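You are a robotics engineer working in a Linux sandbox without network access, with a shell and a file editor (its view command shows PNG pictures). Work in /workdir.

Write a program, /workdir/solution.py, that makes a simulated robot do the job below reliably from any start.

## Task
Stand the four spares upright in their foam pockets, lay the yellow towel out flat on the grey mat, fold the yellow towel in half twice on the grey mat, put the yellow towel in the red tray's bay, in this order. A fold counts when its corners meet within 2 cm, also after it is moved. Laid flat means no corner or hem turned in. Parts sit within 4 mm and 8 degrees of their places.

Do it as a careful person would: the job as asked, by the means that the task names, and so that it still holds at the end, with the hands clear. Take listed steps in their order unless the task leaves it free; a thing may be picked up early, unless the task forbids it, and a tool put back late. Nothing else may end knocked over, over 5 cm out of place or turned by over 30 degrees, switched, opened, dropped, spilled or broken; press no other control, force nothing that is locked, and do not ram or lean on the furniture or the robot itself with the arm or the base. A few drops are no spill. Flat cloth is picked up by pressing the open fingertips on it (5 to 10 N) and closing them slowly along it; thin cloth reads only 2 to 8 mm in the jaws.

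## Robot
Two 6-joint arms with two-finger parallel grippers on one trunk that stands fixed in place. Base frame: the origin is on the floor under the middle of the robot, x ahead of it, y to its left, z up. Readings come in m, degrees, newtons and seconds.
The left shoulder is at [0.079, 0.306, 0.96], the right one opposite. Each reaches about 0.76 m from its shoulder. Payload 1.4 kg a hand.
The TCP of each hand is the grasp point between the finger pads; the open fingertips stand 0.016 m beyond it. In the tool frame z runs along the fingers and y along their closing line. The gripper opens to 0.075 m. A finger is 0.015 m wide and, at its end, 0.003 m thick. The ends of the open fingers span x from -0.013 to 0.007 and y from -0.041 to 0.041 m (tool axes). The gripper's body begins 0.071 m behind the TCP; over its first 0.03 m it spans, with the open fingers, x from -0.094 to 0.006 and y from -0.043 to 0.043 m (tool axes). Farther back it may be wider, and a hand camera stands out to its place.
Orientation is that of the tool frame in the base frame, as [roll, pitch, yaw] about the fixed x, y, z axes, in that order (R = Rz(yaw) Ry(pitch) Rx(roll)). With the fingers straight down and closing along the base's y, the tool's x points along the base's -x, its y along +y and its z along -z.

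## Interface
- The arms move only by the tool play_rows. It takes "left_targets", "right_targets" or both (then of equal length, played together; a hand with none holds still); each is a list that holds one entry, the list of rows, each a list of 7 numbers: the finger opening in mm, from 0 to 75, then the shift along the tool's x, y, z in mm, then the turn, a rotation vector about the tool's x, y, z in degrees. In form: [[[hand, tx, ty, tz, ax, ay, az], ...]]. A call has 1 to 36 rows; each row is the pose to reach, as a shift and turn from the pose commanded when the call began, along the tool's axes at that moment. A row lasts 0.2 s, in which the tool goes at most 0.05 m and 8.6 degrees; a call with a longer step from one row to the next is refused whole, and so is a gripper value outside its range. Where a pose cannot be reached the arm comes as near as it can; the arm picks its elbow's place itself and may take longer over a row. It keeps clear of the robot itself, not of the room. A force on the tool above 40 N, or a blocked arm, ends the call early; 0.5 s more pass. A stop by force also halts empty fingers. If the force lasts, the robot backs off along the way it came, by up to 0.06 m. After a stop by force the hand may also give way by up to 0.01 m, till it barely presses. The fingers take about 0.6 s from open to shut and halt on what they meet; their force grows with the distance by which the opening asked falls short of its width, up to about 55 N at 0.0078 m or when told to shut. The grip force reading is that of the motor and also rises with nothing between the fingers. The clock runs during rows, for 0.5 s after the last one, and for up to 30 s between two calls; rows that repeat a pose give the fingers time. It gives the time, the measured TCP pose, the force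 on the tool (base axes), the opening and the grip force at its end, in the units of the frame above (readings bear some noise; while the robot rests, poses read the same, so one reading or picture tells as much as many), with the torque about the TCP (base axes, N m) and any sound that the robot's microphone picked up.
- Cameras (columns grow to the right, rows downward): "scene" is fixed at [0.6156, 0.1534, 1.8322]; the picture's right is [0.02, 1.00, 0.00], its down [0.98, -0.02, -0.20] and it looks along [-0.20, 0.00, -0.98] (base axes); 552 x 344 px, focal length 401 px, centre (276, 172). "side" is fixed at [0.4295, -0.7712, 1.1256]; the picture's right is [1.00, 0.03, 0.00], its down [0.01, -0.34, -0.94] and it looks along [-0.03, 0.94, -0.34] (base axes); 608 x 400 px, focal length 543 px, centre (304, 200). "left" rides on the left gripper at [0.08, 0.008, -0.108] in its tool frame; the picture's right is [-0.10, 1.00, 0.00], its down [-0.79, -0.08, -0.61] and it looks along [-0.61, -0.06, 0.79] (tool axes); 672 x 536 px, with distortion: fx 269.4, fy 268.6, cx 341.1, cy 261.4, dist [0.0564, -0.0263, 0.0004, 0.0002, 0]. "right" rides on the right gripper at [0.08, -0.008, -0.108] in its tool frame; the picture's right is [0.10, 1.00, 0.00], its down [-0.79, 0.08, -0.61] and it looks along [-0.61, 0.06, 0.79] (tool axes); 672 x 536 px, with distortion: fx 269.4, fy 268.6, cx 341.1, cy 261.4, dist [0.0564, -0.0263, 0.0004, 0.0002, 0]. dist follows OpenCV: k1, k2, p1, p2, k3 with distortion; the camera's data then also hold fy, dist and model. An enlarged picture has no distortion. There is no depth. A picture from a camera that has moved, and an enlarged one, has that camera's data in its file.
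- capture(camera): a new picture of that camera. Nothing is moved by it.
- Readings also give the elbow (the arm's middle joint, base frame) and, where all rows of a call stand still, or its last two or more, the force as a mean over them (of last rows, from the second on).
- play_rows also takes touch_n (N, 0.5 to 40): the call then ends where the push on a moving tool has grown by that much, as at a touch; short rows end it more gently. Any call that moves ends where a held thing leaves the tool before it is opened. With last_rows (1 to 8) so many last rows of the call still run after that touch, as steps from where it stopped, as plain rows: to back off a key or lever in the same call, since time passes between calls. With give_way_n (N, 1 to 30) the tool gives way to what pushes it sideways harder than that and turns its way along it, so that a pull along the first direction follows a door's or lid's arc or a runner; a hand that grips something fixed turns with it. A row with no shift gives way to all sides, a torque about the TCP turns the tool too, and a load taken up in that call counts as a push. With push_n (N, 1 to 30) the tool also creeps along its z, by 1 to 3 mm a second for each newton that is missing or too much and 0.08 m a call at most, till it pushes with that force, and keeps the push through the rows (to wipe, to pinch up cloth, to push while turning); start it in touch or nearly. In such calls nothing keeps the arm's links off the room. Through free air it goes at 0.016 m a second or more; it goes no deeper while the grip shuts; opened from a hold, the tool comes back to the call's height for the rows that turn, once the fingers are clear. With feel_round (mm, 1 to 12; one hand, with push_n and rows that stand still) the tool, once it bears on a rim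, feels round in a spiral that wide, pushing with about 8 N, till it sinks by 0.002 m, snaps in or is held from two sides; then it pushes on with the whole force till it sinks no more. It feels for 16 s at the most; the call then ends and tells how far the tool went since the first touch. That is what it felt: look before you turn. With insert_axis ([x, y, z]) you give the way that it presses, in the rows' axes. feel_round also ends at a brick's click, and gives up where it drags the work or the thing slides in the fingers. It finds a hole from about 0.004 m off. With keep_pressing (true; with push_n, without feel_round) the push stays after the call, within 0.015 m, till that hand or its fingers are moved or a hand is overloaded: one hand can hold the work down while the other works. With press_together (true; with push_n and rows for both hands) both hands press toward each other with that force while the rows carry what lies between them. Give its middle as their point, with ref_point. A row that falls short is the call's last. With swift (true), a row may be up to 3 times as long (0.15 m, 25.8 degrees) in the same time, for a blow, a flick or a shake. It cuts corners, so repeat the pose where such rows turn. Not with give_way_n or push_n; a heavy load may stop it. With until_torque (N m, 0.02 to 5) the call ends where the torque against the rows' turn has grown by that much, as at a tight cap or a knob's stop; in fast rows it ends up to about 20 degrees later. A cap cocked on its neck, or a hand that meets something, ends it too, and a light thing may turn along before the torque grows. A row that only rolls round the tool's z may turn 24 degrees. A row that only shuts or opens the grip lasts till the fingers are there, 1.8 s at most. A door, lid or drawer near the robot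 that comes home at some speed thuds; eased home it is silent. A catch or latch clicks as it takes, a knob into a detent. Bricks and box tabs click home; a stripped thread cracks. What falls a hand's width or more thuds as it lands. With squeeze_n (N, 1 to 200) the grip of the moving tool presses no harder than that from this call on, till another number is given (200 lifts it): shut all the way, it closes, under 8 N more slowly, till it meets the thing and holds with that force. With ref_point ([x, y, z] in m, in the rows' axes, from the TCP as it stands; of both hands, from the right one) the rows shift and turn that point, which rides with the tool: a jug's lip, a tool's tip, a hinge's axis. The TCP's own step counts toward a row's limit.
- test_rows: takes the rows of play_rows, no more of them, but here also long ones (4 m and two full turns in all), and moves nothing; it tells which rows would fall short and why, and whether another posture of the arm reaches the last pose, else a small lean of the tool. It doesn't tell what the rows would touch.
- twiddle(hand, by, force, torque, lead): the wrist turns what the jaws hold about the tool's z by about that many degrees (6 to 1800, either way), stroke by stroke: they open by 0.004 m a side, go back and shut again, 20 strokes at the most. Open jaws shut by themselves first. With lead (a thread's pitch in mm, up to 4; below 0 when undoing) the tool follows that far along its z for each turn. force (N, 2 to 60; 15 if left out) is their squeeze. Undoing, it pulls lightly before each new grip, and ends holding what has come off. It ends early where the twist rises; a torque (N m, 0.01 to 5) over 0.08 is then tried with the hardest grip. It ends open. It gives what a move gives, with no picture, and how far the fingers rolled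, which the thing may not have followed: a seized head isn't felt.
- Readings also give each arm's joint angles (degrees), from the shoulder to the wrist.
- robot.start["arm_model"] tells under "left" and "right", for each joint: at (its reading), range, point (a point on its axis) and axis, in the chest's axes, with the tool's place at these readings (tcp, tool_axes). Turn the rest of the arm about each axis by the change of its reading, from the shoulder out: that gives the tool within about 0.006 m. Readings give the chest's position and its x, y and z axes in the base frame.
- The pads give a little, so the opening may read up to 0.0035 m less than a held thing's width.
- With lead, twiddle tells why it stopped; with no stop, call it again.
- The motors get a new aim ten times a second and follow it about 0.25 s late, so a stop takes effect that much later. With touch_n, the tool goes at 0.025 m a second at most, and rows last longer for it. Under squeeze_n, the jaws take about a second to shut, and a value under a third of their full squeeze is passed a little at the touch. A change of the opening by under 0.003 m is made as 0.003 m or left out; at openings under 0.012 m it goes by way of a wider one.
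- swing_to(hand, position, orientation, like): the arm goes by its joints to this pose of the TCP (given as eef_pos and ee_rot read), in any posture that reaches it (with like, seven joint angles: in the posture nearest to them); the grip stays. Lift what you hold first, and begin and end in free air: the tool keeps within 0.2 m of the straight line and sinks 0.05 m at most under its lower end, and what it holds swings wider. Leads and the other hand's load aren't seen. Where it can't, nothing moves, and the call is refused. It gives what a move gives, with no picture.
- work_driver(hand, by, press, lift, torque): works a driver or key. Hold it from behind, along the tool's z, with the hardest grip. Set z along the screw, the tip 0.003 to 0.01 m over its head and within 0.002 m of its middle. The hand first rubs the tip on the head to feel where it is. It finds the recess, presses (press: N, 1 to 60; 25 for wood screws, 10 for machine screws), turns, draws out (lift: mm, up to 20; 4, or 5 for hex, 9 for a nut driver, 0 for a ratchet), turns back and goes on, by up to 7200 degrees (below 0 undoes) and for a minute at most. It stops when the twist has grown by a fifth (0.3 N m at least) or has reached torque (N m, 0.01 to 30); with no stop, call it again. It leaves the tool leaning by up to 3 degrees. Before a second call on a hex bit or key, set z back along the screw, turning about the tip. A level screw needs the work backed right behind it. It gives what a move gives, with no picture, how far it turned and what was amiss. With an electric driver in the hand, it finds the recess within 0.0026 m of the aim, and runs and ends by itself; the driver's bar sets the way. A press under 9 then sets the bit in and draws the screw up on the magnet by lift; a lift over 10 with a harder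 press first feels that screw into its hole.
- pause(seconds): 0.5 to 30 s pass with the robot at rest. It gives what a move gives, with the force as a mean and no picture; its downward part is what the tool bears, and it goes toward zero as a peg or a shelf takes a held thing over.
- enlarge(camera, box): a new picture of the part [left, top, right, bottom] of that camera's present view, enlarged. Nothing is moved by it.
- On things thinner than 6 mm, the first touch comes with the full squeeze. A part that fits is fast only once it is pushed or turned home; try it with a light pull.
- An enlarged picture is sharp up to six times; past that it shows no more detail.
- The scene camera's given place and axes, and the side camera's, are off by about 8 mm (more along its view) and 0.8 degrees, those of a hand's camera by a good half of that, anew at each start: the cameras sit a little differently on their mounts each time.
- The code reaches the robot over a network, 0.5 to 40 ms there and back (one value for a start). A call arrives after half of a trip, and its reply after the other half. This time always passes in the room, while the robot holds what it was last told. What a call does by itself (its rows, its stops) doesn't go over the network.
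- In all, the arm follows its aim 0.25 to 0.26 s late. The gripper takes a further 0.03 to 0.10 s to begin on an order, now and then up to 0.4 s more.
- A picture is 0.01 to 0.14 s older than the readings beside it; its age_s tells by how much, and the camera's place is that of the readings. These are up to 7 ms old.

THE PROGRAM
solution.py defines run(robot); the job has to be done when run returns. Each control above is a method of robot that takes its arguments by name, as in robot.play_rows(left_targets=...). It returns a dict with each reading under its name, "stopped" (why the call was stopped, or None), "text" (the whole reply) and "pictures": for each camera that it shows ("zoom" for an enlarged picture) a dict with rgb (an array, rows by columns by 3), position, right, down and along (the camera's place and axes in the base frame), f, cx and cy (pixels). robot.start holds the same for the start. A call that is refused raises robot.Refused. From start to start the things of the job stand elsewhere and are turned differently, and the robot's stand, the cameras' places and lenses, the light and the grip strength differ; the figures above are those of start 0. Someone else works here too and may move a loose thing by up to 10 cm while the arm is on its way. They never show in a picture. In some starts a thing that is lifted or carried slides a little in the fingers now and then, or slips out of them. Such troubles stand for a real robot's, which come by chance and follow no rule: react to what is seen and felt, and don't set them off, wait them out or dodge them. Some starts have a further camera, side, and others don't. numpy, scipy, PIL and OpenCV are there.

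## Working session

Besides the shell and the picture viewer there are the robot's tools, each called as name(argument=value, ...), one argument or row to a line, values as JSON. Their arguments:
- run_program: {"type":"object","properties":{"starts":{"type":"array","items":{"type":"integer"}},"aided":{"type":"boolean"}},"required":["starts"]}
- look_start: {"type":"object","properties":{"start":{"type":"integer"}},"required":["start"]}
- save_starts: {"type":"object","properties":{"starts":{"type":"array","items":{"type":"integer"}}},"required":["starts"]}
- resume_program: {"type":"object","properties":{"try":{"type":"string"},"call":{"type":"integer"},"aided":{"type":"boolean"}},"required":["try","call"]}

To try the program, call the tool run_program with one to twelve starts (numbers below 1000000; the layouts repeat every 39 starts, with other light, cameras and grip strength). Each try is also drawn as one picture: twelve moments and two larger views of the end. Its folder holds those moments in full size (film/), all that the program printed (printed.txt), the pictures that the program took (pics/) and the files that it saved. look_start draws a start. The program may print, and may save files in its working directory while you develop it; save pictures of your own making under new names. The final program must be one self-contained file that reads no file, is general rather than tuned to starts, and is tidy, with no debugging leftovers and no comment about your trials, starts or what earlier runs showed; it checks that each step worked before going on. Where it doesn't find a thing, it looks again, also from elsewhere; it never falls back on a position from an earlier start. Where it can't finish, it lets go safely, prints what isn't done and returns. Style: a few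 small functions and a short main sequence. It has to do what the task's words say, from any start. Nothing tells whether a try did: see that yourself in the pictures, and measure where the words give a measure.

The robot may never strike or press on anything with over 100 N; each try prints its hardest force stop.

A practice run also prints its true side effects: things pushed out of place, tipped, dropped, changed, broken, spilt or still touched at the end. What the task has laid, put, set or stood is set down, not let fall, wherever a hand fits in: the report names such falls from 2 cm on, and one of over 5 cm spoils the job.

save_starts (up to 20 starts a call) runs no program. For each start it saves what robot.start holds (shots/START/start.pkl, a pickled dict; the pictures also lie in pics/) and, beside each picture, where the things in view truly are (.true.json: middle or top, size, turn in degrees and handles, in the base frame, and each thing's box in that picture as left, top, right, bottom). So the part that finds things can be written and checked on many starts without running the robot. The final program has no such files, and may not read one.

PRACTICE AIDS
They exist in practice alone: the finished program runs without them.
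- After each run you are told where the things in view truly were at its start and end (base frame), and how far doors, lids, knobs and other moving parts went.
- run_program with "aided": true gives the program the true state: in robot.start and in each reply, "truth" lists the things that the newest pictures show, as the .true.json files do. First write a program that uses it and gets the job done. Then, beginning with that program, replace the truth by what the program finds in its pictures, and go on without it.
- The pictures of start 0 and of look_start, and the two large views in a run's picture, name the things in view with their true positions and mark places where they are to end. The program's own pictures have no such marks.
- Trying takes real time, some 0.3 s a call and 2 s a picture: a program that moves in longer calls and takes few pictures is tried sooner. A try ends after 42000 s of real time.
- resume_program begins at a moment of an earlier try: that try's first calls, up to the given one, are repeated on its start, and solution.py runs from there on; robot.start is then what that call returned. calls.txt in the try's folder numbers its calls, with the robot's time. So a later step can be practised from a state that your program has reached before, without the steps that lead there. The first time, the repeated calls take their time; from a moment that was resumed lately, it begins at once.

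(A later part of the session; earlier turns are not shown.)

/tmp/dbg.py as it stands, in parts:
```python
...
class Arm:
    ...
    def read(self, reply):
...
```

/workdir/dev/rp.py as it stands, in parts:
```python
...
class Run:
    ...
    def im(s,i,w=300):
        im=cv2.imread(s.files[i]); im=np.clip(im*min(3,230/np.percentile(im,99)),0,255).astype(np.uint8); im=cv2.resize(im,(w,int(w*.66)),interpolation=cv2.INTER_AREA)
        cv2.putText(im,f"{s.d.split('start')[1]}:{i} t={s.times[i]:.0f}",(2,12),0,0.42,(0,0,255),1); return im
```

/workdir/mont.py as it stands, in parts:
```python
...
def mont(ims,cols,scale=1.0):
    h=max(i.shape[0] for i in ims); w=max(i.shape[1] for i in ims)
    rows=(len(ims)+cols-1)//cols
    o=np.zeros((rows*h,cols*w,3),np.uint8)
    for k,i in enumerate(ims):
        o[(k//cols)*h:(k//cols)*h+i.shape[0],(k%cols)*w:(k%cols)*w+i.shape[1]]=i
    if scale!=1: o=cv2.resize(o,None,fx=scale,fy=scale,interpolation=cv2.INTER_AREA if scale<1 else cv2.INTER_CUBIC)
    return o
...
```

```bash
cd /workdir; cat src/g_spare_moves.py; cat src/d_room.py; sed -n 1,12p src/a_base.py; grep -n PATIENCE src/*
```

```text
# ---------------------------------------------------------------- moving the spares

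# The toe's way into a pocket: how far it is ahead of its place and above the foam, and the spare's lean.
WAY_IN = ((-0.004, 0.007, 0.17), (-0.004, -0.0055, 0.17), (0.007, -0.0055, 0.17), (0.007, -0.0065, 0.12),
          (0.007, -0.0075, 0.07), (0.005, -0.0085, 0.025), (0.003, -0.0105, 0), (0, -0.018, 0))


def places_to_look(rig, spare, last, wide):
    """Where a spare may be: where it last was, then where scene views of the board and beyond suggest."""
    others, bench = [s.pose[0] for s in rig.spares if s.pose], rig.bench
    if last:
        yield last[0]
    for centre in (bench.board.centre, None, bench.mat.centre, bench.tray.centre):
        view = wide if centre is None else rig.overview(centre, 0.23)
        yield from spare.sightings(view, rig.terrain, others)[:4]


def misses(rig, point):
    """How often a hand has come to this point in vain since the last time that one took something."""
    return sum(norm(point - missed) < 0.025 for missed in rig.missed)


def best_fit(rig, spare, looks, least):
    """The pose that fits best in these looks: views, each with a place and the way in which the top may point."""
    best, others = (least, None), [other.pose[0] for other in rig.spares if other.pose]
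    for view, near, top in looks:
        score, pose = spare.seek(view, rig.terrain, near, top)
        if pose and all(norm(pose[0] - other) > 0.022 for other in others):
            best = max(best, (score - 0.2 * min(3, misses(rig, pose[0])), pose), key=first)
        if best[0] > GOOD_FIT:
            break
    return best[1]


def scene_looks(rig, places):
    """Close scene views of these places; a spare that lies there has mostly toppled away from the board's middle."""
    board, tried = rig.bench.board, []
    for near in places:
        if all(norm(near - place) > 0.01 for place in tried):
            tried.append(near)
            middle = board.point(np.clip(board.local(near)[0], -0.1, 0.1), 0)
            yield rig.overview(near, 0.07), near, unit(Z + unit(at_height(near - middle, 0)))


def hand_looks(rig, spare):
    """Views from the hands at a few places above the bench, where they may show the spare."""
    for hand, ahead, aside in (("left", 0.3, 0.1), ("left", 0.3, -0.15), ("right", 0.3, 0.15), ("right", 0.3, -0.1)):
        rig.park([OTHER[hand]])
        rig.travel({hand: (at_height(rig.arm[hand].base + [ahead, aside, 0], 1.0), hand_down(Y))})
        view = rig.look(hand)
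        for near in spare.sightings(view, rig.terrain, [other.pose[0] for other in rig.spares if other.pose]):
            yield view, near, Z


def survey(rig):
    """Maps the bench and finds the spares; returns those that are not in their pockets."""
    rig.park()
    bench, wide = rig.bench, rig.overview(rig.bench.mat.centre, 0.5)
    bench.follow(wide)
    close, last = rig.overview(bench.foam.centre, 0.13), {spare: spare.pose for spare in rig.spares}
    for spare in rig.spares:
        spare.seated = spare.seated and spare.shows_at(close, spare.seat(bench.foam.pose))
        spare.pose = spare.seat(bench.foam.pose) if spare.seated else None
    (centre, R), _ = fit_foam(close, bench, rig.spares, spread(0.003, 0.003, 1e-4, 1e-4, 1e-4, 0.01))
    note("survey foam", ((centre - bench.foam.centre) * 1000).round(1), round(_, 2))  #dbg
    bench.tray = Rect(at_height(centre - FOAM_SHIFT * R[:, 0], TRAY_RIM), bearing(R[:, 0]), TRAY_SIZE)
    rig.terrain = Terrain(bench, rig.spares)
    rig.terrain.heap_up(wide, YELLOW, 0.075)
    rig.terrain.heap_up(wide, NAVY, 0.14)
    for least, spare in itertools.product((FAIR_FIT, WEAK_FIT), rig.spares):
        looks = scene_looks(rig, places_to_look(rig, spare, last[spare], wide))
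        spare.pose = spare.pose or best_fit(rig, spare, looks, least)
    for spare in rig.spares:
        spare.pose = spare.pose or best_fit(rig, spare, hand_looks(rig, spare), WEAK_FIT)
    tell(rig, "survey")  #dbg
    return [spare for spare in rig.spares if not spare.seated]


def close_look(rig, hand, centre, radius=0.055):
    return rig.enlarge(hand, rig.look(hand), centre, radius)


def way_up(pose, height):
    """The pose of a hand that is drawn back by this much, upward between the planes of its fingers."""
    closing = pose[1][:, 1]
    return pose[0] + height * unit(Z - closing[2] * closing), pose[1]


def viewpoint(rig, spare):
    """The nearer hand and a pose well above the spare, for a closer look where no way to take it is known."""
    hand = min(HANDS, key=lambda h: norm(rig.arm[h].base - spare.pose[0]))
    out = unit(at_height(spare.pose[0] - rig.arm[hand].base, 0))
    return hand, (spare.pose[0] + 0.05 * Z - 0.02 * out, hand_down(np.cross(Z, out)))


def approach(rig, spare):
    """Brings a hand above the spare and looks at it until the plan holds; returns the move."""
    move = plan_move(rig, spare)
    rig.missed.append(spare.pose[0])
    for _ in range(4):
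        hand, aimed = (move.hand, compose(spare.pose, move.grasp)) if move else viewpoint(rig, spare)
        rig.park([OTHER[hand]])
        rig.arm[hand].opening = move.opening if move else 0.075
        rig.travel({hand: way_up(aimed, 0.05)})
        if not spare.find_again(close_look(rig, hand, spare.pose[0]), rig.terrain):
            break
        tell(rig, "approach", spare)  #dbg
        move = plan_move(rig, spare, near=hand)
        if not move:
            raise Trouble(f"the {spare.name} cannot be taken where it lies")
        goal = compose(spare.pose, move.grasp)
        if move.hand == hand and norm(goal[0] - aimed[0]) < 0.015 and norm(goal[1] - aimed[1]) < 0.6:
            return move
    raise Trouble(f"the {spare.name} is not where it was seen")


def holds_spare(arm):
    return arm.opening == 0 and arm.width > 0.02


def look_at_hold(move, radius=0.055):
    """Measures how the spare sits in the fingers, where it may have slid or swung; returns the view."""
    arm, spare = move.arm, move.spare
    if not holds_spare(arm):
        raise Trouble(f"the {spare.name} is not in the fingers")
    view = close_look(move.rig, move.hand, compose(arm.pose, inverse(move.grasp))[0], radius)
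    expected = compose(arm.pose, inverse(move.grasp))
    _, spare.pose = spare.find_in_hand(view, move.rig.terrain, expected, arm.pose)
    move.grasp, move.width = compose(inverse(spare.pose), arm.pose), arm.width
    note("   hold", round(_, 2), (arm.pose[1].T @ (spare.pose[0] - expected[0]) * 1000).round(1), np.degrees(arm.pose[1].T @ angle_of(spare.pose[1] @ expected[1].T)).round(1), arm.width); tell(move.rig, "hold", spare)  #dbg
    return view


def pick_up(move):
    rig, hand, goal = move.rig, move.hand, compose(move.spare.pose, move.grasp)
    rig.move({hand: [way_up(goal, 0.025), goal]}, step=0.015, opening=move.opening)
    rig.settle({hand: goal}, 0.006)
    if (move.arm.pose[0] - goal[0])[2] > 0.009:
        raise Trouble(f"the fingers did not get round the {move.spare.name}")
    rig.grip([hand], 0.0, squeeze_n=move.spare.squeeze)
    move.grasp = compose(inverse(move.spare.pose), move.arm.pose)
    move.grasp[0][:] -= move.grasp[1][:, 1] * (move.grasp[1][:, 1] @ move.grasp[0])
    rig.lift([hand], 0.022, step=0.012)
    look_at_hold(move)
    if placed(inverse(move.grasp), move.spare.hull[:-1])[:, 2].min() > -0.006:
        raise Trouble(f"the {move.spare.name} has slid to the fingertips")
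    rig.missed.clear()


def release(move, play):
    move.rig.grip([move.hand], min(0.075, move.arm.width + play))
    move.rig.lift([move.hand], 0.05, step=0.02)


def set_down(move):
    """Sets the spare down on a clear place, and looks how it has come to rest."""
    rig, hand, spare = move.rig, move.hand, move.spare
    if not move.has_target():
        raise Trouble(f"there is no place for the {spare.name} as it is held")
    rig.move({hand: move.route()}, step=0.033)
    look_at_hold(move)
    goal = compose(move.target, move.grasp)
    rig.move({hand: [raised(goal, 0.008), raised(goal, -0.002)]}, step=0.008)
    if (move.arm.pose[0] - goal[0])[2] > 0.002:
        rig.move({hand: raised(goal, -0.004)})
    spare.pose = compose(move.arm.pose, inverse(move.grasp))
    release(move, 0.014)
    spare.find_again(close_look(rig, hand, spare.pose[0]), rig.terrain)
    tell(rig, "released", spare)  #dbg


def way_in(move, foam, toe):
    """Poses of the hand that lean the spare over a point of its foot's edge, the toe, dip that into the pocket,
    slide it against the pocket's wall, stand the spare up about it and push it home."""
    spare, poses = move.spare, []
    centre, R = compose(spare.seat(foam), (0 * Z, move.rig.bench.foam.axes.T @ move.target[1]))
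    pivot, axis = centre + R @ (toe - spare.size[2] / 2 * Z), R @ np.cross(Z, unit(toe / spare.size ** 2))
    for ahead, up, lean in WAY_IN:
        shift = (FOAM_TOP - POCKET_FLOOR + up) * Z + ahead * R @ (2 * toe / spare.size)
        poses.append(compose(shifted((centre, R), np.r_[shift, lean * axis], pivot), move.grasp))
    return poses


def toes(move):
    """The points of the foot's edge with which the hand can lead the spare in, the farthest from the arm first."""
    found, inward = [], unit(at_height(move.arm.base - move.target[0], 0))
    for toe in section(move.spare.size)[4::8] if not move.spare.round else section(move.spare.size)[::4]:
        dipped = way_in(move, move.rig.bench.foam.pose, toe)[1]
        if move.room(dipped, move.width, 0.002) > -0.002 and move.arm.reaches(dipped, 0.035):
            found.append((inward @ move.target[1] @ unit(toe), toe))
    return [toe for _, toe in sorted(found, key=first)]


def see_foam(move):
    """The foam's pose, from a view that also shows how the spare is held."""
    view = look_at_hold(move, 0.075)
    foam, share = fit_foam(view, move.rig.bench, move.rig.spares, spread(0.003, 0.003, 0.001, 0.003, 0.003, 0.008))
    note("   line", round(share, 2), round(view.share(move.rig.bench.foam, RED | WOOD), 2), "foam", ((foam[0] - move.rig.bench.foam.centre) * 1000).round(1))  #dbg
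    if share < 0.15 or view.share(move.rig.bench.foam, RED | WOOD) > 0.15:
        raise Trouble("the foam is not where it was seen")
    return foam


def insert(move):
    """Leads the spare into its pocket and lets go once it is felt and seen to stand there; tells whether it does."""
    rig, hand, spare = move.rig, move.hand, move.spare
    for attempt in range(4):
        choices = toes(move)[:3] if move.has_target() else []
        if not choices:
            break
        toe = choices[attempt % len(choices)]
        rig.move({hand: move.route() + way_in(move, rig.bench.foam.pose, toe)[:1]}, step=0.033)
        way = way_in(move, see_foam(move), toe)
        before = move.grasp  #dbg
        rig.move({hand: way}, step=0.003)
        foam = see_foam(move)
        trial_report(move, foam, toe, way, before, len(choices))  #dbg
        if (move.arm.pose[0] - way[-1][0])[2] < 0.0095 and spare.is_sunk(foam):
            release(move, 0.009)
            spare.seated = True
            return True
        rig.lift([hand], 0.028, step=0.01)
    return False


def seat_spare(rig, spare):
    """Moves the spare, from one hand to the other and upright as needed, until it stands in its pocket."""
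    for _ in range(6):
        if not spare.pose:
            break
        move = approach(rig, spare)
        try:
            pick_up(move)
            if move.aim == "pocket":
                if insert(move):
                    return
                move.aim = "stand"
            set_down(move)
        except Trouble:
            abandon(move)
            raise
    raise Trouble(f"the {spare.name} did not get to its pocket")


def abandon(move):
    """Sets a spare that is still held down on what lies under it, and takes the hand away."""
    if holds_spare(move.arm):
        points = placed(compose(move.arm.pose, inverse(move.grasp)), move.spare.hull)
        with contextlib.suppress(Trouble):
            move.rig.lift([move.hand], -move.ground.gaps(points).min(), step=0.008)
    release(move, max(0.01, move.width - move.arm.width))


def stand_spares(rig):
    """Stands every spare in its pocket; tells whether they all are."""
    tries = dict.fromkeys(rig.spares, 0)

    def order(spare):
        in_the_way = spare.pose and spare.pose[0][1] < rig.bench.mat.centre[1] + 0.1
        return spare.pose is None, tries[spare] // 2, not in_the_way

    for _ in range(24):
        try:
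            loose = survey(rig)
            if not loose or min(tries[spare] for spare in loose) > 6 or rig.t > PATIENCE + 300:
                return not loose
            for spare in sorted(loose, key=order):
                tries[spare] += 1
                seat_spare(rig, spare)
        except Trouble as trouble:
            print("Trying again:", trouble)
            note("TROUBLE", rig.t, trouble)  #dbg
    return False


# ---------------------------------------------------------------- room for the hands

@functools.cache
def hand_points(opening):
    """Points on the outside of a hand, in tool axes from the middle between its fingertips."""
    points = list(CAMERA + 0.017 * np.r_[np.eye(3), -np.eye(3)])
    points += [[x, 0, -0.135] for x in (0.02, 0.045)]
    for up in (0.0, 0.008, 0.016, 0.026, 0.04, 0.056, 0.071):
        back, thick = np.interp(up, [0, 0.04, 0.058, 0.071], [0.009, 0.04, 0.06, 0.094]), 0.003 + 0.54 * up
        for x in np.linspace(0.007, -back, 2 + int(back / 0.012)):
            points += [[x, side * (opening / 2 + t), -up] for side in (-1, 1) for t in (0, thick / 2, thick)]
    points += [[x, y, -0.08] for x in (-0.094, -0.044, 0.006) for y in (-0.043, 0, 0.043)]
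    points += [[-0.044 + 0.035 * a, 0.035 * b, -up] for a, b, _ in map(heading, range(6)) for up in (0.13, 0.19)]
    return np.array(points)


class Terrain:
    """A map of the heights on the bench."""

    STEP, MIDDLE, SIZE = 0.002, np.array([0.5, 0.1, TABLE]), (1.0, 1.6)

    def __init__(self, bench, spares):
        self.grid, self.table = level_grid(self.MIDDLE, self.SIZE, self.STEP), bench.table
        walled = np.abs(self.table.local(self.grid)[..., 1]) > TABLE_SIZE[1] / 2 + 0.01
        self.tops = np.where(walled, TABLE + 0.17, TABLE).astype(np.float32)
        for rect in (bench.board, bench.tray, bench.foam, bench.bay, Rect(DECK_TOP * Z, 0, DECK_SIZE)):
            self.cover(rect.corners(), rect.centre[2])
        for spare in spares:
            self.cover(placed(bench.foam.pose, section(spare.size + 0.005) + spare.pocket * Y), POCKET_FLOOR)

    def cells(self, points):
        cells = np.rint((np.asarray(points)[..., :2] - self.grid[0, 0, :2]) / self.STEP).astype(np.int32)
        return np.clip(cells, 0, np.subtract(self.tops.shape, 1), dtype=np.int32)

    def cover(self, points, top):
        cv2.fillConvexPoly(self.tops, cv2.convexHull(self.cells(points)[:, ::-1].copy()), float(top))

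    def heap_up(self, view, colour, height):
        """Adds the heaps of cloth of this colour that a view shows."""
        mask = (view.classes_at(view.project(self.grid + 0.015 * Z)) & colour > 0).astype(np.uint8)
        mask = cv2.morphologyEx(mask, cv2.MORPH_CLOSE, np.ones((5, 5)))
        depth = cv2.distanceTransform(cv2.morphologyEx(mask, cv2.MORPH_OPEN, np.ones((13, 13))), cv2.DIST_L2, 3)
        self.tops = np.maximum(self.tops, TABLE + np.minimum(height, np.sqrt(depth * self.STEP * 2.2 * height)))

    def including(self, spares):
        terrain = copy.copy(self)
        terrain.tops = self.tops.copy()
        for points in (placed(spare.pose, spare.hull) for spare in spares if spare.pose):
            terrain.cover(points, points[:, 2].max())
        return terrain

    def at(self, points):
        cells = self.cells(points)
        return self.tops[cells[..., 0], cells[..., 1]]

    def gaps(self, points, margin=0.0):
        """How high points are above the highest ground within a margin."""
        shifts = margin * np.array([X, Y, -X, -Y]) if margin else [0.0]
        return points[..., 2] - np.max([self.at(points + shift) for shift in shifts], 0)

    def hides(self, points):
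        return self.gaps(points, 0.006) < -0.004
"""Stands four spares in their foam pockets, then spreads, folds and stows the yellow towel."""
import contextlib
import copy
import functools
import itertools

import cv2
import numpy as np
from scipy import ndimage
from scipy.optimize import lsq_linear
from scipy.spatial.transform import Rotation
import pickle, time  #dbg
src/a_base.py:32:PATIENCE = 1400  # seconds after which the towel is not begun anew
src/g_spare_moves.py:267:            if not loose or min(tries[spare] for spare in loose) > 6 or rig.t > PATIENCE + 300:
src/l_main.py:64:            if steps[-1] is spread_towel and rig.t > PATIENCE:
```

```bash
cd /workdir; python dev/build.py debug /tmp/dbg.py >/dev/null; cat > dev/t75.py <<'E'
exec(open('dev/rp.py').read())
ims=[]
for d,idx in (('38',(121,123,161,163,183,185,230,232)),('202',(132,134)),('215',(116,118,193,195)),('226',(105,107))):
    r=Run('035_start'+d)
    for i in idx: ims.append(r.im(i,420))
cv2.imwrite('v/a.png',mont(ims,4)); print('ok')
E
python dev/t75.py; diff dev/src_031/k_folds.py src/k_folds.py
```

```text
ok
63,65c63,72
<     start, end = (outline.nearest(outline.tip(ahead + side * left) - 0.062 * ahead) for side in (-1, 1))
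<     ways = (Pinch(rig, "left", start, left, layers=2, tab=0.03, steady=True, shove=shove) for shove in (0, 0.016))
<     pinch = min(ways, key=lambda way: way.cost + 40 * way.shove)
---
> 
>     def end(side):
>         return outline.nearest(outline.tip(ahead + side * left) - 0.062 * ahead)
> 
>     ways = (Pinch(rig, "left", end(-1), left, layers=2, tab=0.03, steady=True, shove=shove, cost=min(0.64, 40 * shove))
>             for shove in (0, 0.016))
>     pinch = min(ways, key=lambda way: way.cost)
>     while pinch.cost > 1.3 and pinch.shove < 0.12:
>         pinch = Pinch(rig, "left", end(-1), left, layers=2, tab=0.03, steady=True, shove=pinch.shove + 0.02, cost=0.64)
>     note("FOLD left start", rel(rig, end(-1)), "end", rel(rig, end(1)), "shove", pinch.shove, pinch.cost)  #dbg
67,68c74,77
<     goal = at_height(end, TABLE) - 0.02 * left + 0.004 * ahead
<     note("FOLD left start", rel(rig, start), "end", rel(rig, end), "b", rel(rig, goal), "w", rig.arm["left"].width, "shove", pinch.shove)  #dbg
---
>     if pinch.shove > 0.016:
>         outline = see_towel(rig, [], end(1))
>     goal = at_height(end(1), TABLE) - 0.02 * left
>     note("FOLD left b", rel(rig, goal), "w", rig.arm["left"].width)  #dbg
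77c86,87
<                  bench.tray.corners()[:, 1].max() + 0.04 + BUNDLE[0] / 2, TABLE], bench.bay.yaw + np.pi / 2, BUNDLE)
---
>                  max(-0.02, bench.tray.corners()[:, 1].max() + 0.04 + BUNDLE[0] / 2), TABLE],
>                 bench.bay.yaw + np.pi / 2, BUNDLE)
```

View /workdir/v/a.png

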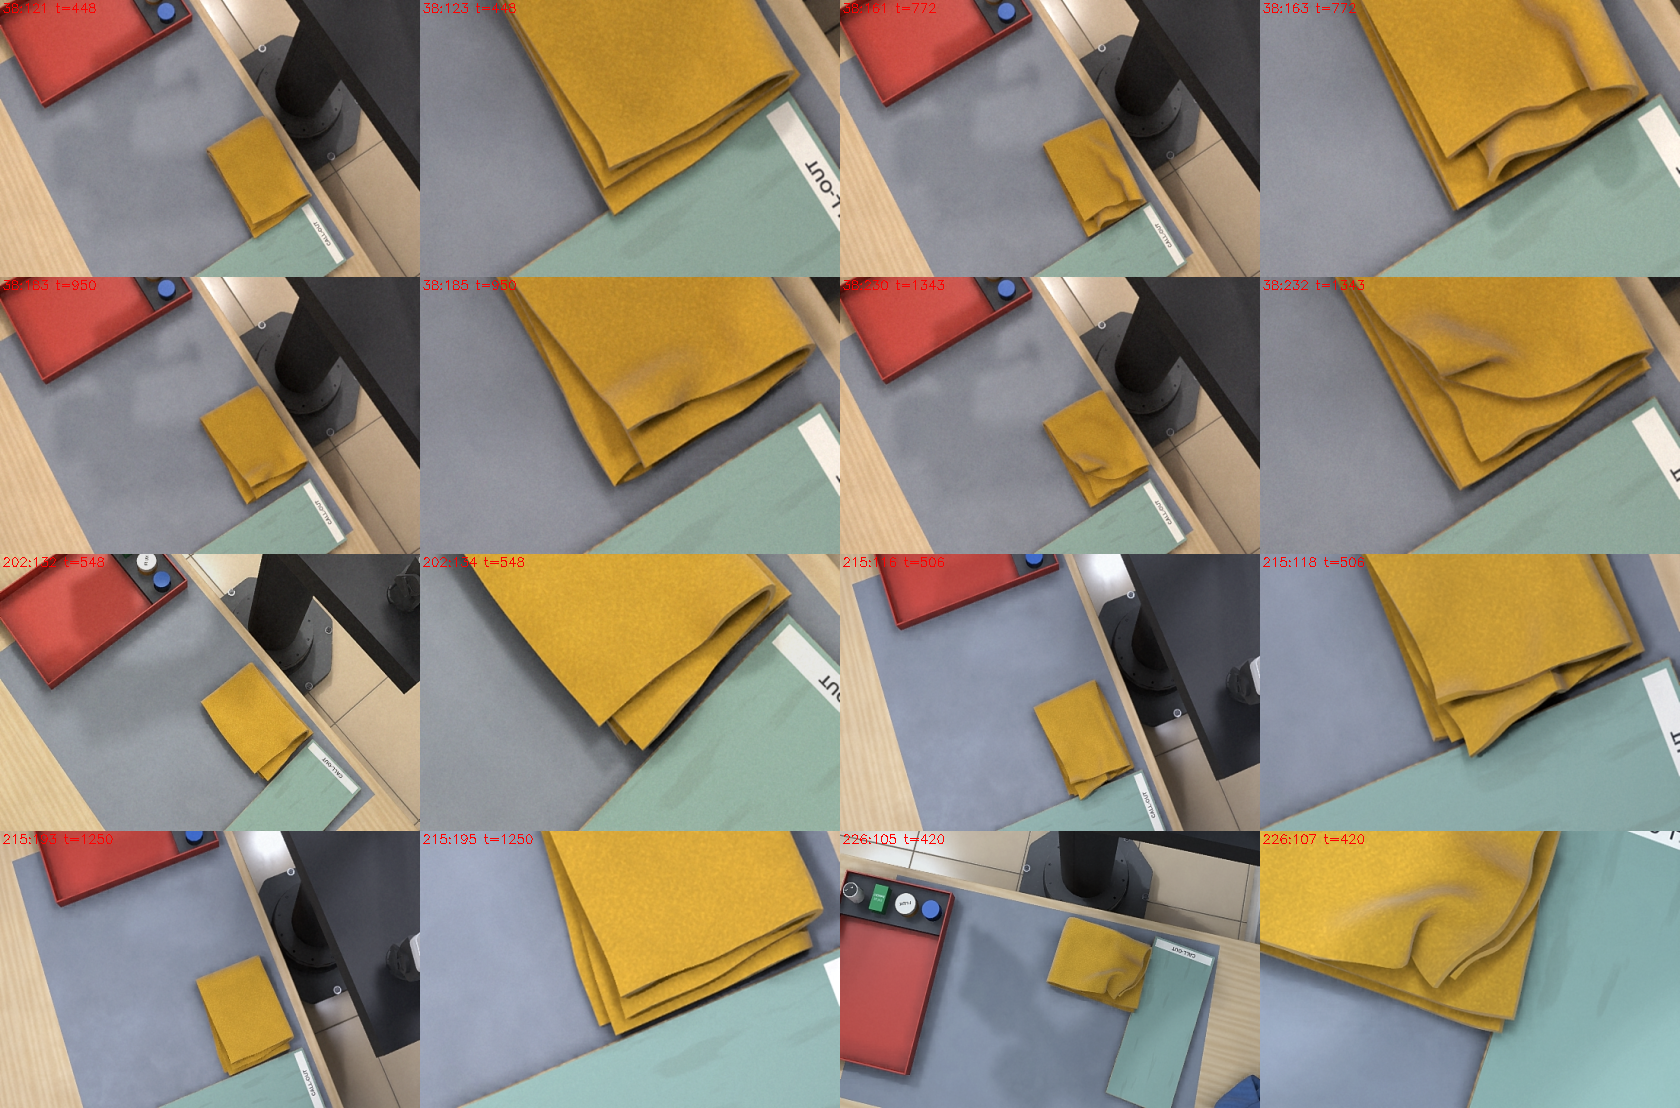

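```bash
cd /workdir; cat src/i_cloth.py; diff dev/src_031/i_cloth.py src/i_cloth.py; diff dev/src_031/c_arm.py src/c_arm.py
```

```text
# ---------------------------------------------------------------- taking cloth

INSET = 0.014           # how far from a corner its hem is pinched
PRESS, PUSH = 7.0, 3.0  # newtons, down on the cloth and along it


def leaning(R, toward, lean):
    """A hand that is turned so that its fingers point this much more toward a level direction."""
    return turn(np.cross(toward, Z) * lean) @ R


class Pinch:
    """A way to take a hem: one finger on the mat outside it, the other pressing on the cloth, tab beyond it.

    The hand's camera is to point to the side of camera if it can. In a steady pinch the hand follows the
    closing, so that the pressing finger keeps its place; on several layers it also leans over as it closes,
    so that the other finger stays on the mat and gets under them all. With a shove, the pressing finger
    first draws the hem that far inward, to make room for the other."""

    def __init__(self, rig, hand, hem, inward, camera=None, layers=1, tab=0.024, steady=False, shove=0.0, cost=0.0):
        arm, gap = rig.arm[hand], 0.007 if steady else 0.011
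        self.hand, self.layers, self.tab, self.steady, self.shove, self.cost = hand, layers, tab, steady, shove, np.inf
        self.inward, self.thickness = unit(at_height(inward, 0)), layers * LAYER + 0.001 * (layers > 1)
        self.hem = at_height(hem + shove * self.inward, rig.terrain.at(hem + 0.01 * self.inward))
        self.scoop = 0.44 * (layers > 1)
        camera, ways = arm.base - self.hem if camera is None else camera, []
        for closing in (self.inward, -self.inward):
            wrong_side = hand_down(closing)[:, 0] @ camera < 0
            for pitch, lean in itertools.product(np.arange(-5, 6) * 0.14, (0, 0.1, 0.2, -0.1)[:4 - (layers > 1)]):
                price = cost + abs(pitch) + 3 * abs(lean) + wrong_side
                ways.append((price, closing, pitch, lean + np.arctan2(self.thickness, tab + gap)))
        for price, self.closing, self.pitch, self.lean in sorted(ways, key=first):
            self.opening = (tab + gap) / np.cos(self.lean)
            (p, R), body = self.pose(), hand_points(round(self.opening, 3))
            poses = [(p, R)] + [self.landing()] * (shove > 0)
            if (min(rig.terrain.gaps(placed(pose, body), 0.005).min() for pose in poses) > -0.006
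                    and all(map(arm.reaches, poses)) and arm.reaches((p + 0.02 * (self.inward + Z), R), 0.06)):
                self.cost = price
                break

    def pose(self, width=1.0):
        """The hand's pose when the fingers have closed to this width."""
        width = np.clip(width, max(0.006, self.thickness), self.opening) if self.steady else self.opening
        lean = max(self.lean, min(np.arcsin(self.thickness / width), self.scoop))
        drop = np.sin(lean) * width / 2
        up = max(drop, self.thickness - drop) + abs(np.sin(self.pitch)) * 0.008
        return (self.hem + self.inward * (self.tab - np.cos(lean) * width / 2) + up * Z,
                leaning(hand_down(self.closing, self.pitch), self.inward, lean))

    def landing(self):
        """The pose in which the hand comes down; for a shove, that is on the pressing finger alone."""
        change = -np.r_[self.shove * self.inward, min(0.6, 25 * self.shove) * np.cross(self.inward, Z)]
        return shifted(self.pose(), change, self.hem + self.tab * self.inward + self.thickness * Z)

    def check(self, view):
        """Makes sure by the hand's view that the towel is still there; a steady pinch takes its hem from it."""
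        steps = np.arange(-0.025, 0.025, 0.0005)
        line = self.hem + LAYER * Z + np.outer(steps - self.shove, self.inward)
        yellow = view.classes_at(view.project(line)) == YELLOW
        note("   hem", round(steps[yellow.argmax()] * 1000, 1), yellow.mean().round(2))  #dbg
        if not yellow.any() or self.steady and yellow.all():
            raise Trouble("the towel is not where it was seen")
        if self.steady and abs(steps[yellow.argmax()]) < 0.012:
            self.hem = self.hem + steps[yellow.argmax()] * self.inward


def hem_pinch(rig, hand, corner, edge, **options):
    """The pinch of one of a corner's edges, close to the corner."""
    inward = corner.inward - edge * (corner.inward @ edge)
    return Pinch(rig, hand, corner.point + INSET * edge, inward, **options)


def corner_pinch(rig, hand, corner):
    """The easiest way for this hand to take the corner."""
    ways = [Pinch(rig, hand, corner.point, corner.inward, tab=0.03)]
    if ways[0].cost > 0.3:
        ways += [hem_pinch(rig, hand, corner, edge, cost=0.15) for edge in corner.edges]
    return min(ways, key=lambda pinch: pinch.cost)


def holds_cloth(arm, layers=1):
    """Whether the fingers are shut on that many layers, which give by 0.02 mm for each newton."""
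    return arm.opening == 0 and arm.width + 2e-5 * arm.squeeze > {1: 0.002, 2: 0.00415, 4: 0.0081}[layers]


def check_hold(rig, hands):
    if not all(holds_cloth(rig.arm[hand]) for hand in hands):
        raise Trouble("the towel is not in the fingers")


def shove_hem(rig, pinch):
    """Draws the hem inward with the pressing finger, and sets the other one down outside it."""
    rig.move({pinch.hand: pinch.landing()}, forces={pinch.hand: -0.5 * PRESS * Z})
    rig.move({pinch.hand: pinch.pose()}, step=0.003, forces={pinch.hand: PUSH * pinch.inward - 0.5 * PRESS * Z})
    pinch.hem = pinch.hem + pinch.inward * (pinch.inward @ (rig.arm[pinch.hand].pose[0] - pinch.pose()[0]))
    rig.look(pinch.hand); glance(rig, "shoved")  #dbg


def close_on_cloth(rig, pinches):
    """Presses the open fingers down and closes them slowly, with a push for the finger that rubs on the mat."""
    steps = int((max(pinch.opening for pinch in pinches) - 0.014) / 0.004) + 1
    press = np.r_[0.5, 0.85, 0.9, 0.9, np.linspace(0.9, 1.1, steps + 4)] * PRESS
    push = np.r_[0, 0, 0, 0, [PUSH] * (steps + 4)]
    paths, openings, forces = {}, {}, {}
    for pinch in pinches:
        arm = rig.arm[pinch.hand]
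        lower = min(0, (arm.pose[0] - pinch.pose()[0])[2]) - 0.0015
        widths = np.r_[[pinch.opening] * 4, np.linspace(pinch.opening, 0.014, steps + 1), 0, 0, 0]
        paths[pinch.hand] = [arm.true.solve(raised(pinch.pose(w), lower), arm.q, arm.true.safe) for w in widths]
        openings[pinch.hand] = widths
        forces[pinch.hand] = np.outer(push * (pinch.layers > 1), pinch.inward) - np.outer(press, Z)
    rig.play(paths, openings, forces)
    rig.grip(list(paths), 0.0, squeeze_n=200)


def undo(rig, *pinches):
    """Opens pinches the way they were closed, so that the cloth lies down where it is, and lifts the hands."""
    rig.move({pinch.hand: raised(pinch.pose(0), 0.005) for pinch in pinches}, step=0.012)
    glance(rig, "placed")  #dbg
    paths, openings = {}, {}
    for pinch in pinches:
        arm, openings[pinch.hand] = rig.arm[pinch.hand], np.linspace(0.014, pinch.opening + 0.004, 8)
        paths[pinch.hand] = [arm.true.solve(raised(pinch.pose(width), 0.005), arm.q, arm.true.safe)
                             for width in openings[pinch.hand]]
    rig.play(paths, openings)
    rig.lift(list(paths), 0.055, step=0.02)


def reach_for(rig, pinches):
    """Brings the open fingers down on the hems, and makes sure that nothing holds them up on the way."""
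    def above(height):
        return {pinch.hand: raised(pinch.landing(), height) for pinch in pinches}

    for pinch in pinches:
        rig.arm[pinch.hand].opening = pinch.opening
        note("pinch", pinch.hand, rel(rig, pinch.hem), pinch.inward, round(pinch.cost, 2), pinch.steady, pinch.tab, "pitch", round(np.degrees(pinch.pitch)), "lean", round(np.degrees(pinch.lean)))  #dbg
    rig.travel(above(0.06), squeeze_n=200)
    for pinch in pinches:
        pinch.check(rig.look(pinch.hand))
    for height, step, tolerance in ((0.016, 0.02, 0.012), (0.0, 0.007, 0.018)):
        rig.move(above(height), step)
        if height:
            rig.settle(above(height), 0.006)
        if any(norm(rig.arm[hand].pose[0] - goal[0]) > tolerance for hand, goal in above(height).items()):
            rig.lift(list(above(0)), 0.04)
            raise Trouble("the hand did not get to the towel's hem")


def take(rig, *pinches):
    """Carries out pinches and lifts the cloth a little."""
    if any(pinch.cost == np.inf for pinch in pinches):
        raise Trouble("the towel's hem cannot be reached")
    reach_for(rig, pinches)
    try:
        if pinches[0].shove:
            shove_hem(rig, pinches[0])
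        close_on_cloth(rig, pinches)
        if pinches[0].steady: glance(rig, "closed")  #dbg
        lifted = {p.hand: (rig.arm[p.hand].pose[0] + 0.03 * Z + 0.012 * p.inward, p.pose(0)[1]) for p in pinches}
        rig.move(lifted, step=0.015)
        note("   held", [(rig.arm[p.hand].width, rig.arm[p.hand].squeeze) for p in pinches])  #dbg
        if not all(holds_cloth(rig.arm[pinch.hand], pinch.layers) for pinch in pinches):
            raise Trouble("the pinch missed the towel or one of its layers")
    except Trouble:
        undo(rig, *pinches)
        raise


def carry(rig, ways, step=0.03):
    rig.move(ways, step)
    check_hold(rig, ways)


def let_go(rig, outward):
    """Opens the hands by and by as they go up and outward, so that the ends that they held lie down."""
    rig.grip(list(outward), max(rig.arm[hand].width for hand in outward) + 0.013)
    ways, away = {}, ((0.004, 0.007), (0.008, 0.016), (0.016, 0.035), (0.016, 0.06))
    for hand, direction in outward.items():
        p, R = rig.arm[hand].pose[0], rig.arm[hand].aim[1]
        back = unit(Z + max(0.0, direction @ R[:, 2] / R[2, 2]) * direction)
        ways[hand] = [(p + out * direction + up * back, R) for out, up in away]
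    rig.move({hand: way[0] for hand, way in ways.items()}, step=0.015)
    rig.move({hand: way[1:] for hand, way in ways.items()}, step=0.015, opening=0.03)


def put_down(rig):
    """Lowers whatever part of the towel is still held onto the middle of the mat, and lets go."""
    holding = [hand for hand in HANDS if holds_cloth(rig.arm[hand])]
    for hand in holding[:1]:
        rig.grip([OTHER[hand]], 0.03)
        rig.park([OTHER[hand]])
        (p, R), middle = rig.arm[hand].pose, work_centre(rig) - 0.03 * X
        rig.move({hand: [(at_height(p, max(p[2], TABLE + 0.3)), R), (middle - 0.08 * SIDE[hand] * Y + 0.42 * Z, R),
                         (middle + 0.12 * SIDE[hand] * Y + 0.025 * Z, R)]})
        rig.missed.append(at_height(rig.arm[hand].pose[0] + 0.01 * SIDE[hand] * Y, TABLE))
        let_go(rig, {hand: SIDE[hand] * Y})


def work_centre(rig):
    """Where the towel is to lie: on the mat, near the robot, clear of the tray and, if there is room, of the board."""
    bench = rig.bench
    near, right = max(0.30, bench.mat.corners()[:, 0].min() + 0.02), bench.tray.corners()[:, 1].max()
    room = bench.board.corners()[:, 1].min() - 0.012 - TOWEL_SIZE[1] - right
    gap = np.clip(room, 0.027, 0.055) if room > 0.01 else 0.045
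    return np.array([near + TOWEL_SIZE[0] / 2, right + gap + TOWEL_SIZE[1] / 2, TABLE])


def see_towel(rig, free=HANDS, near=None):
    """Parks the free hands and finds the towel's outline, in a view that holds all of it."""
    rig.park(free)
    view = rig.overview(work_centre(rig) - 0.03 * X, 0.27)
    outline = Outline(view, near=near) if np.mean(view.classes == YELLOW) > 0.01 else None
    if not outline or not view.holds(view.project(outline.points), 3).all():
        outline = Outline(rig.overview(Outline(rig.overview(work_centre(rig), 0.55)).box().centre, 0.27), near=near)
    report(rig, outline)  #dbg
    return outline
37,38c37,39
<             room = min(rig.terrain.gaps(placed(pose, body), 0.005).min() for pose in ((p, R), self.landing()))
<             if room > -0.006 and arm.reaches((p, R)) and arm.reaches((p + 0.02 * (self.inward + Z), R), 0.06):
---
>             poses = [(p, R)] + [self.landing()] * (shove > 0)
>             if (min(rig.terrain.gaps(placed(pose, body), 0.005).min() for pose in poses) > -0.006
>                     and all(map(arm.reaches, poses)) and arm.reaches((p + 0.02 * (self.inward + Z), R), 0.06)):
53c54
<         change = -self.shove * np.r_[self.inward, 25 * np.cross(self.inward, Z)]
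---
>         change = -np.r_[self.shove * self.inward, min(0.6, 25 * self.shove) * np.cross(self.inward, Z)]
21,22c21,24
<         self.safe = self.range + np.radians([[1, 1, 20, 1, 1, 1], [-1] * 6])
<         self.easy = self.range + np.radians([[4, 4, 30, 4, 4, 4], [-4] * 6])
---
>         # An arm that is truly bent further than it reads cannot stretch its elbow and wrist as far.
>         bent, margins = np.clip(error[1:4].sum(), 0, 0.14), np.radians([[1, 1, 20, 1, 1, 1], [4, 4, 30, 4, 4, 4]])
>         margins[:, 2] = 2 * np.arccos(np.cos(margins[:, 2] / 2) - 0.37 * bent)
>         self.safe, self.easy = (self.range + [m, -m[0] - 2 * bent * np.eye(6)[3]] for m in margins)
80c82
<         self.leftmost = 0.58  # how far the joints may go toward the wall, until the bench has been seen
---
>         self.leftmost = 0.52  # how far the joints may go toward the wall, until the bench has been seen
316,318c318,322
<             out = heading({"left": 1.33, "right": -0.26}[hand])
<             goal = at_height(self.arm[hand].base + 0.22 * out, 0.98)
<             if norm(self.arm[hand].pose[0] - goal) > 0.02:
---
>             arm = self.arm[hand]
>             room = np.clip((arm.leftmost - arm.base[1] - 0.01) / 0.31, 0, 0.97)
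>             out = heading({"left": np.arcsin(room), "right": -0.26}[hand])
>             goal = at_height(arm.base + 0.22 * out, 0.98)
>             if norm(arm.pose[0] - goal) > 0.02:
```

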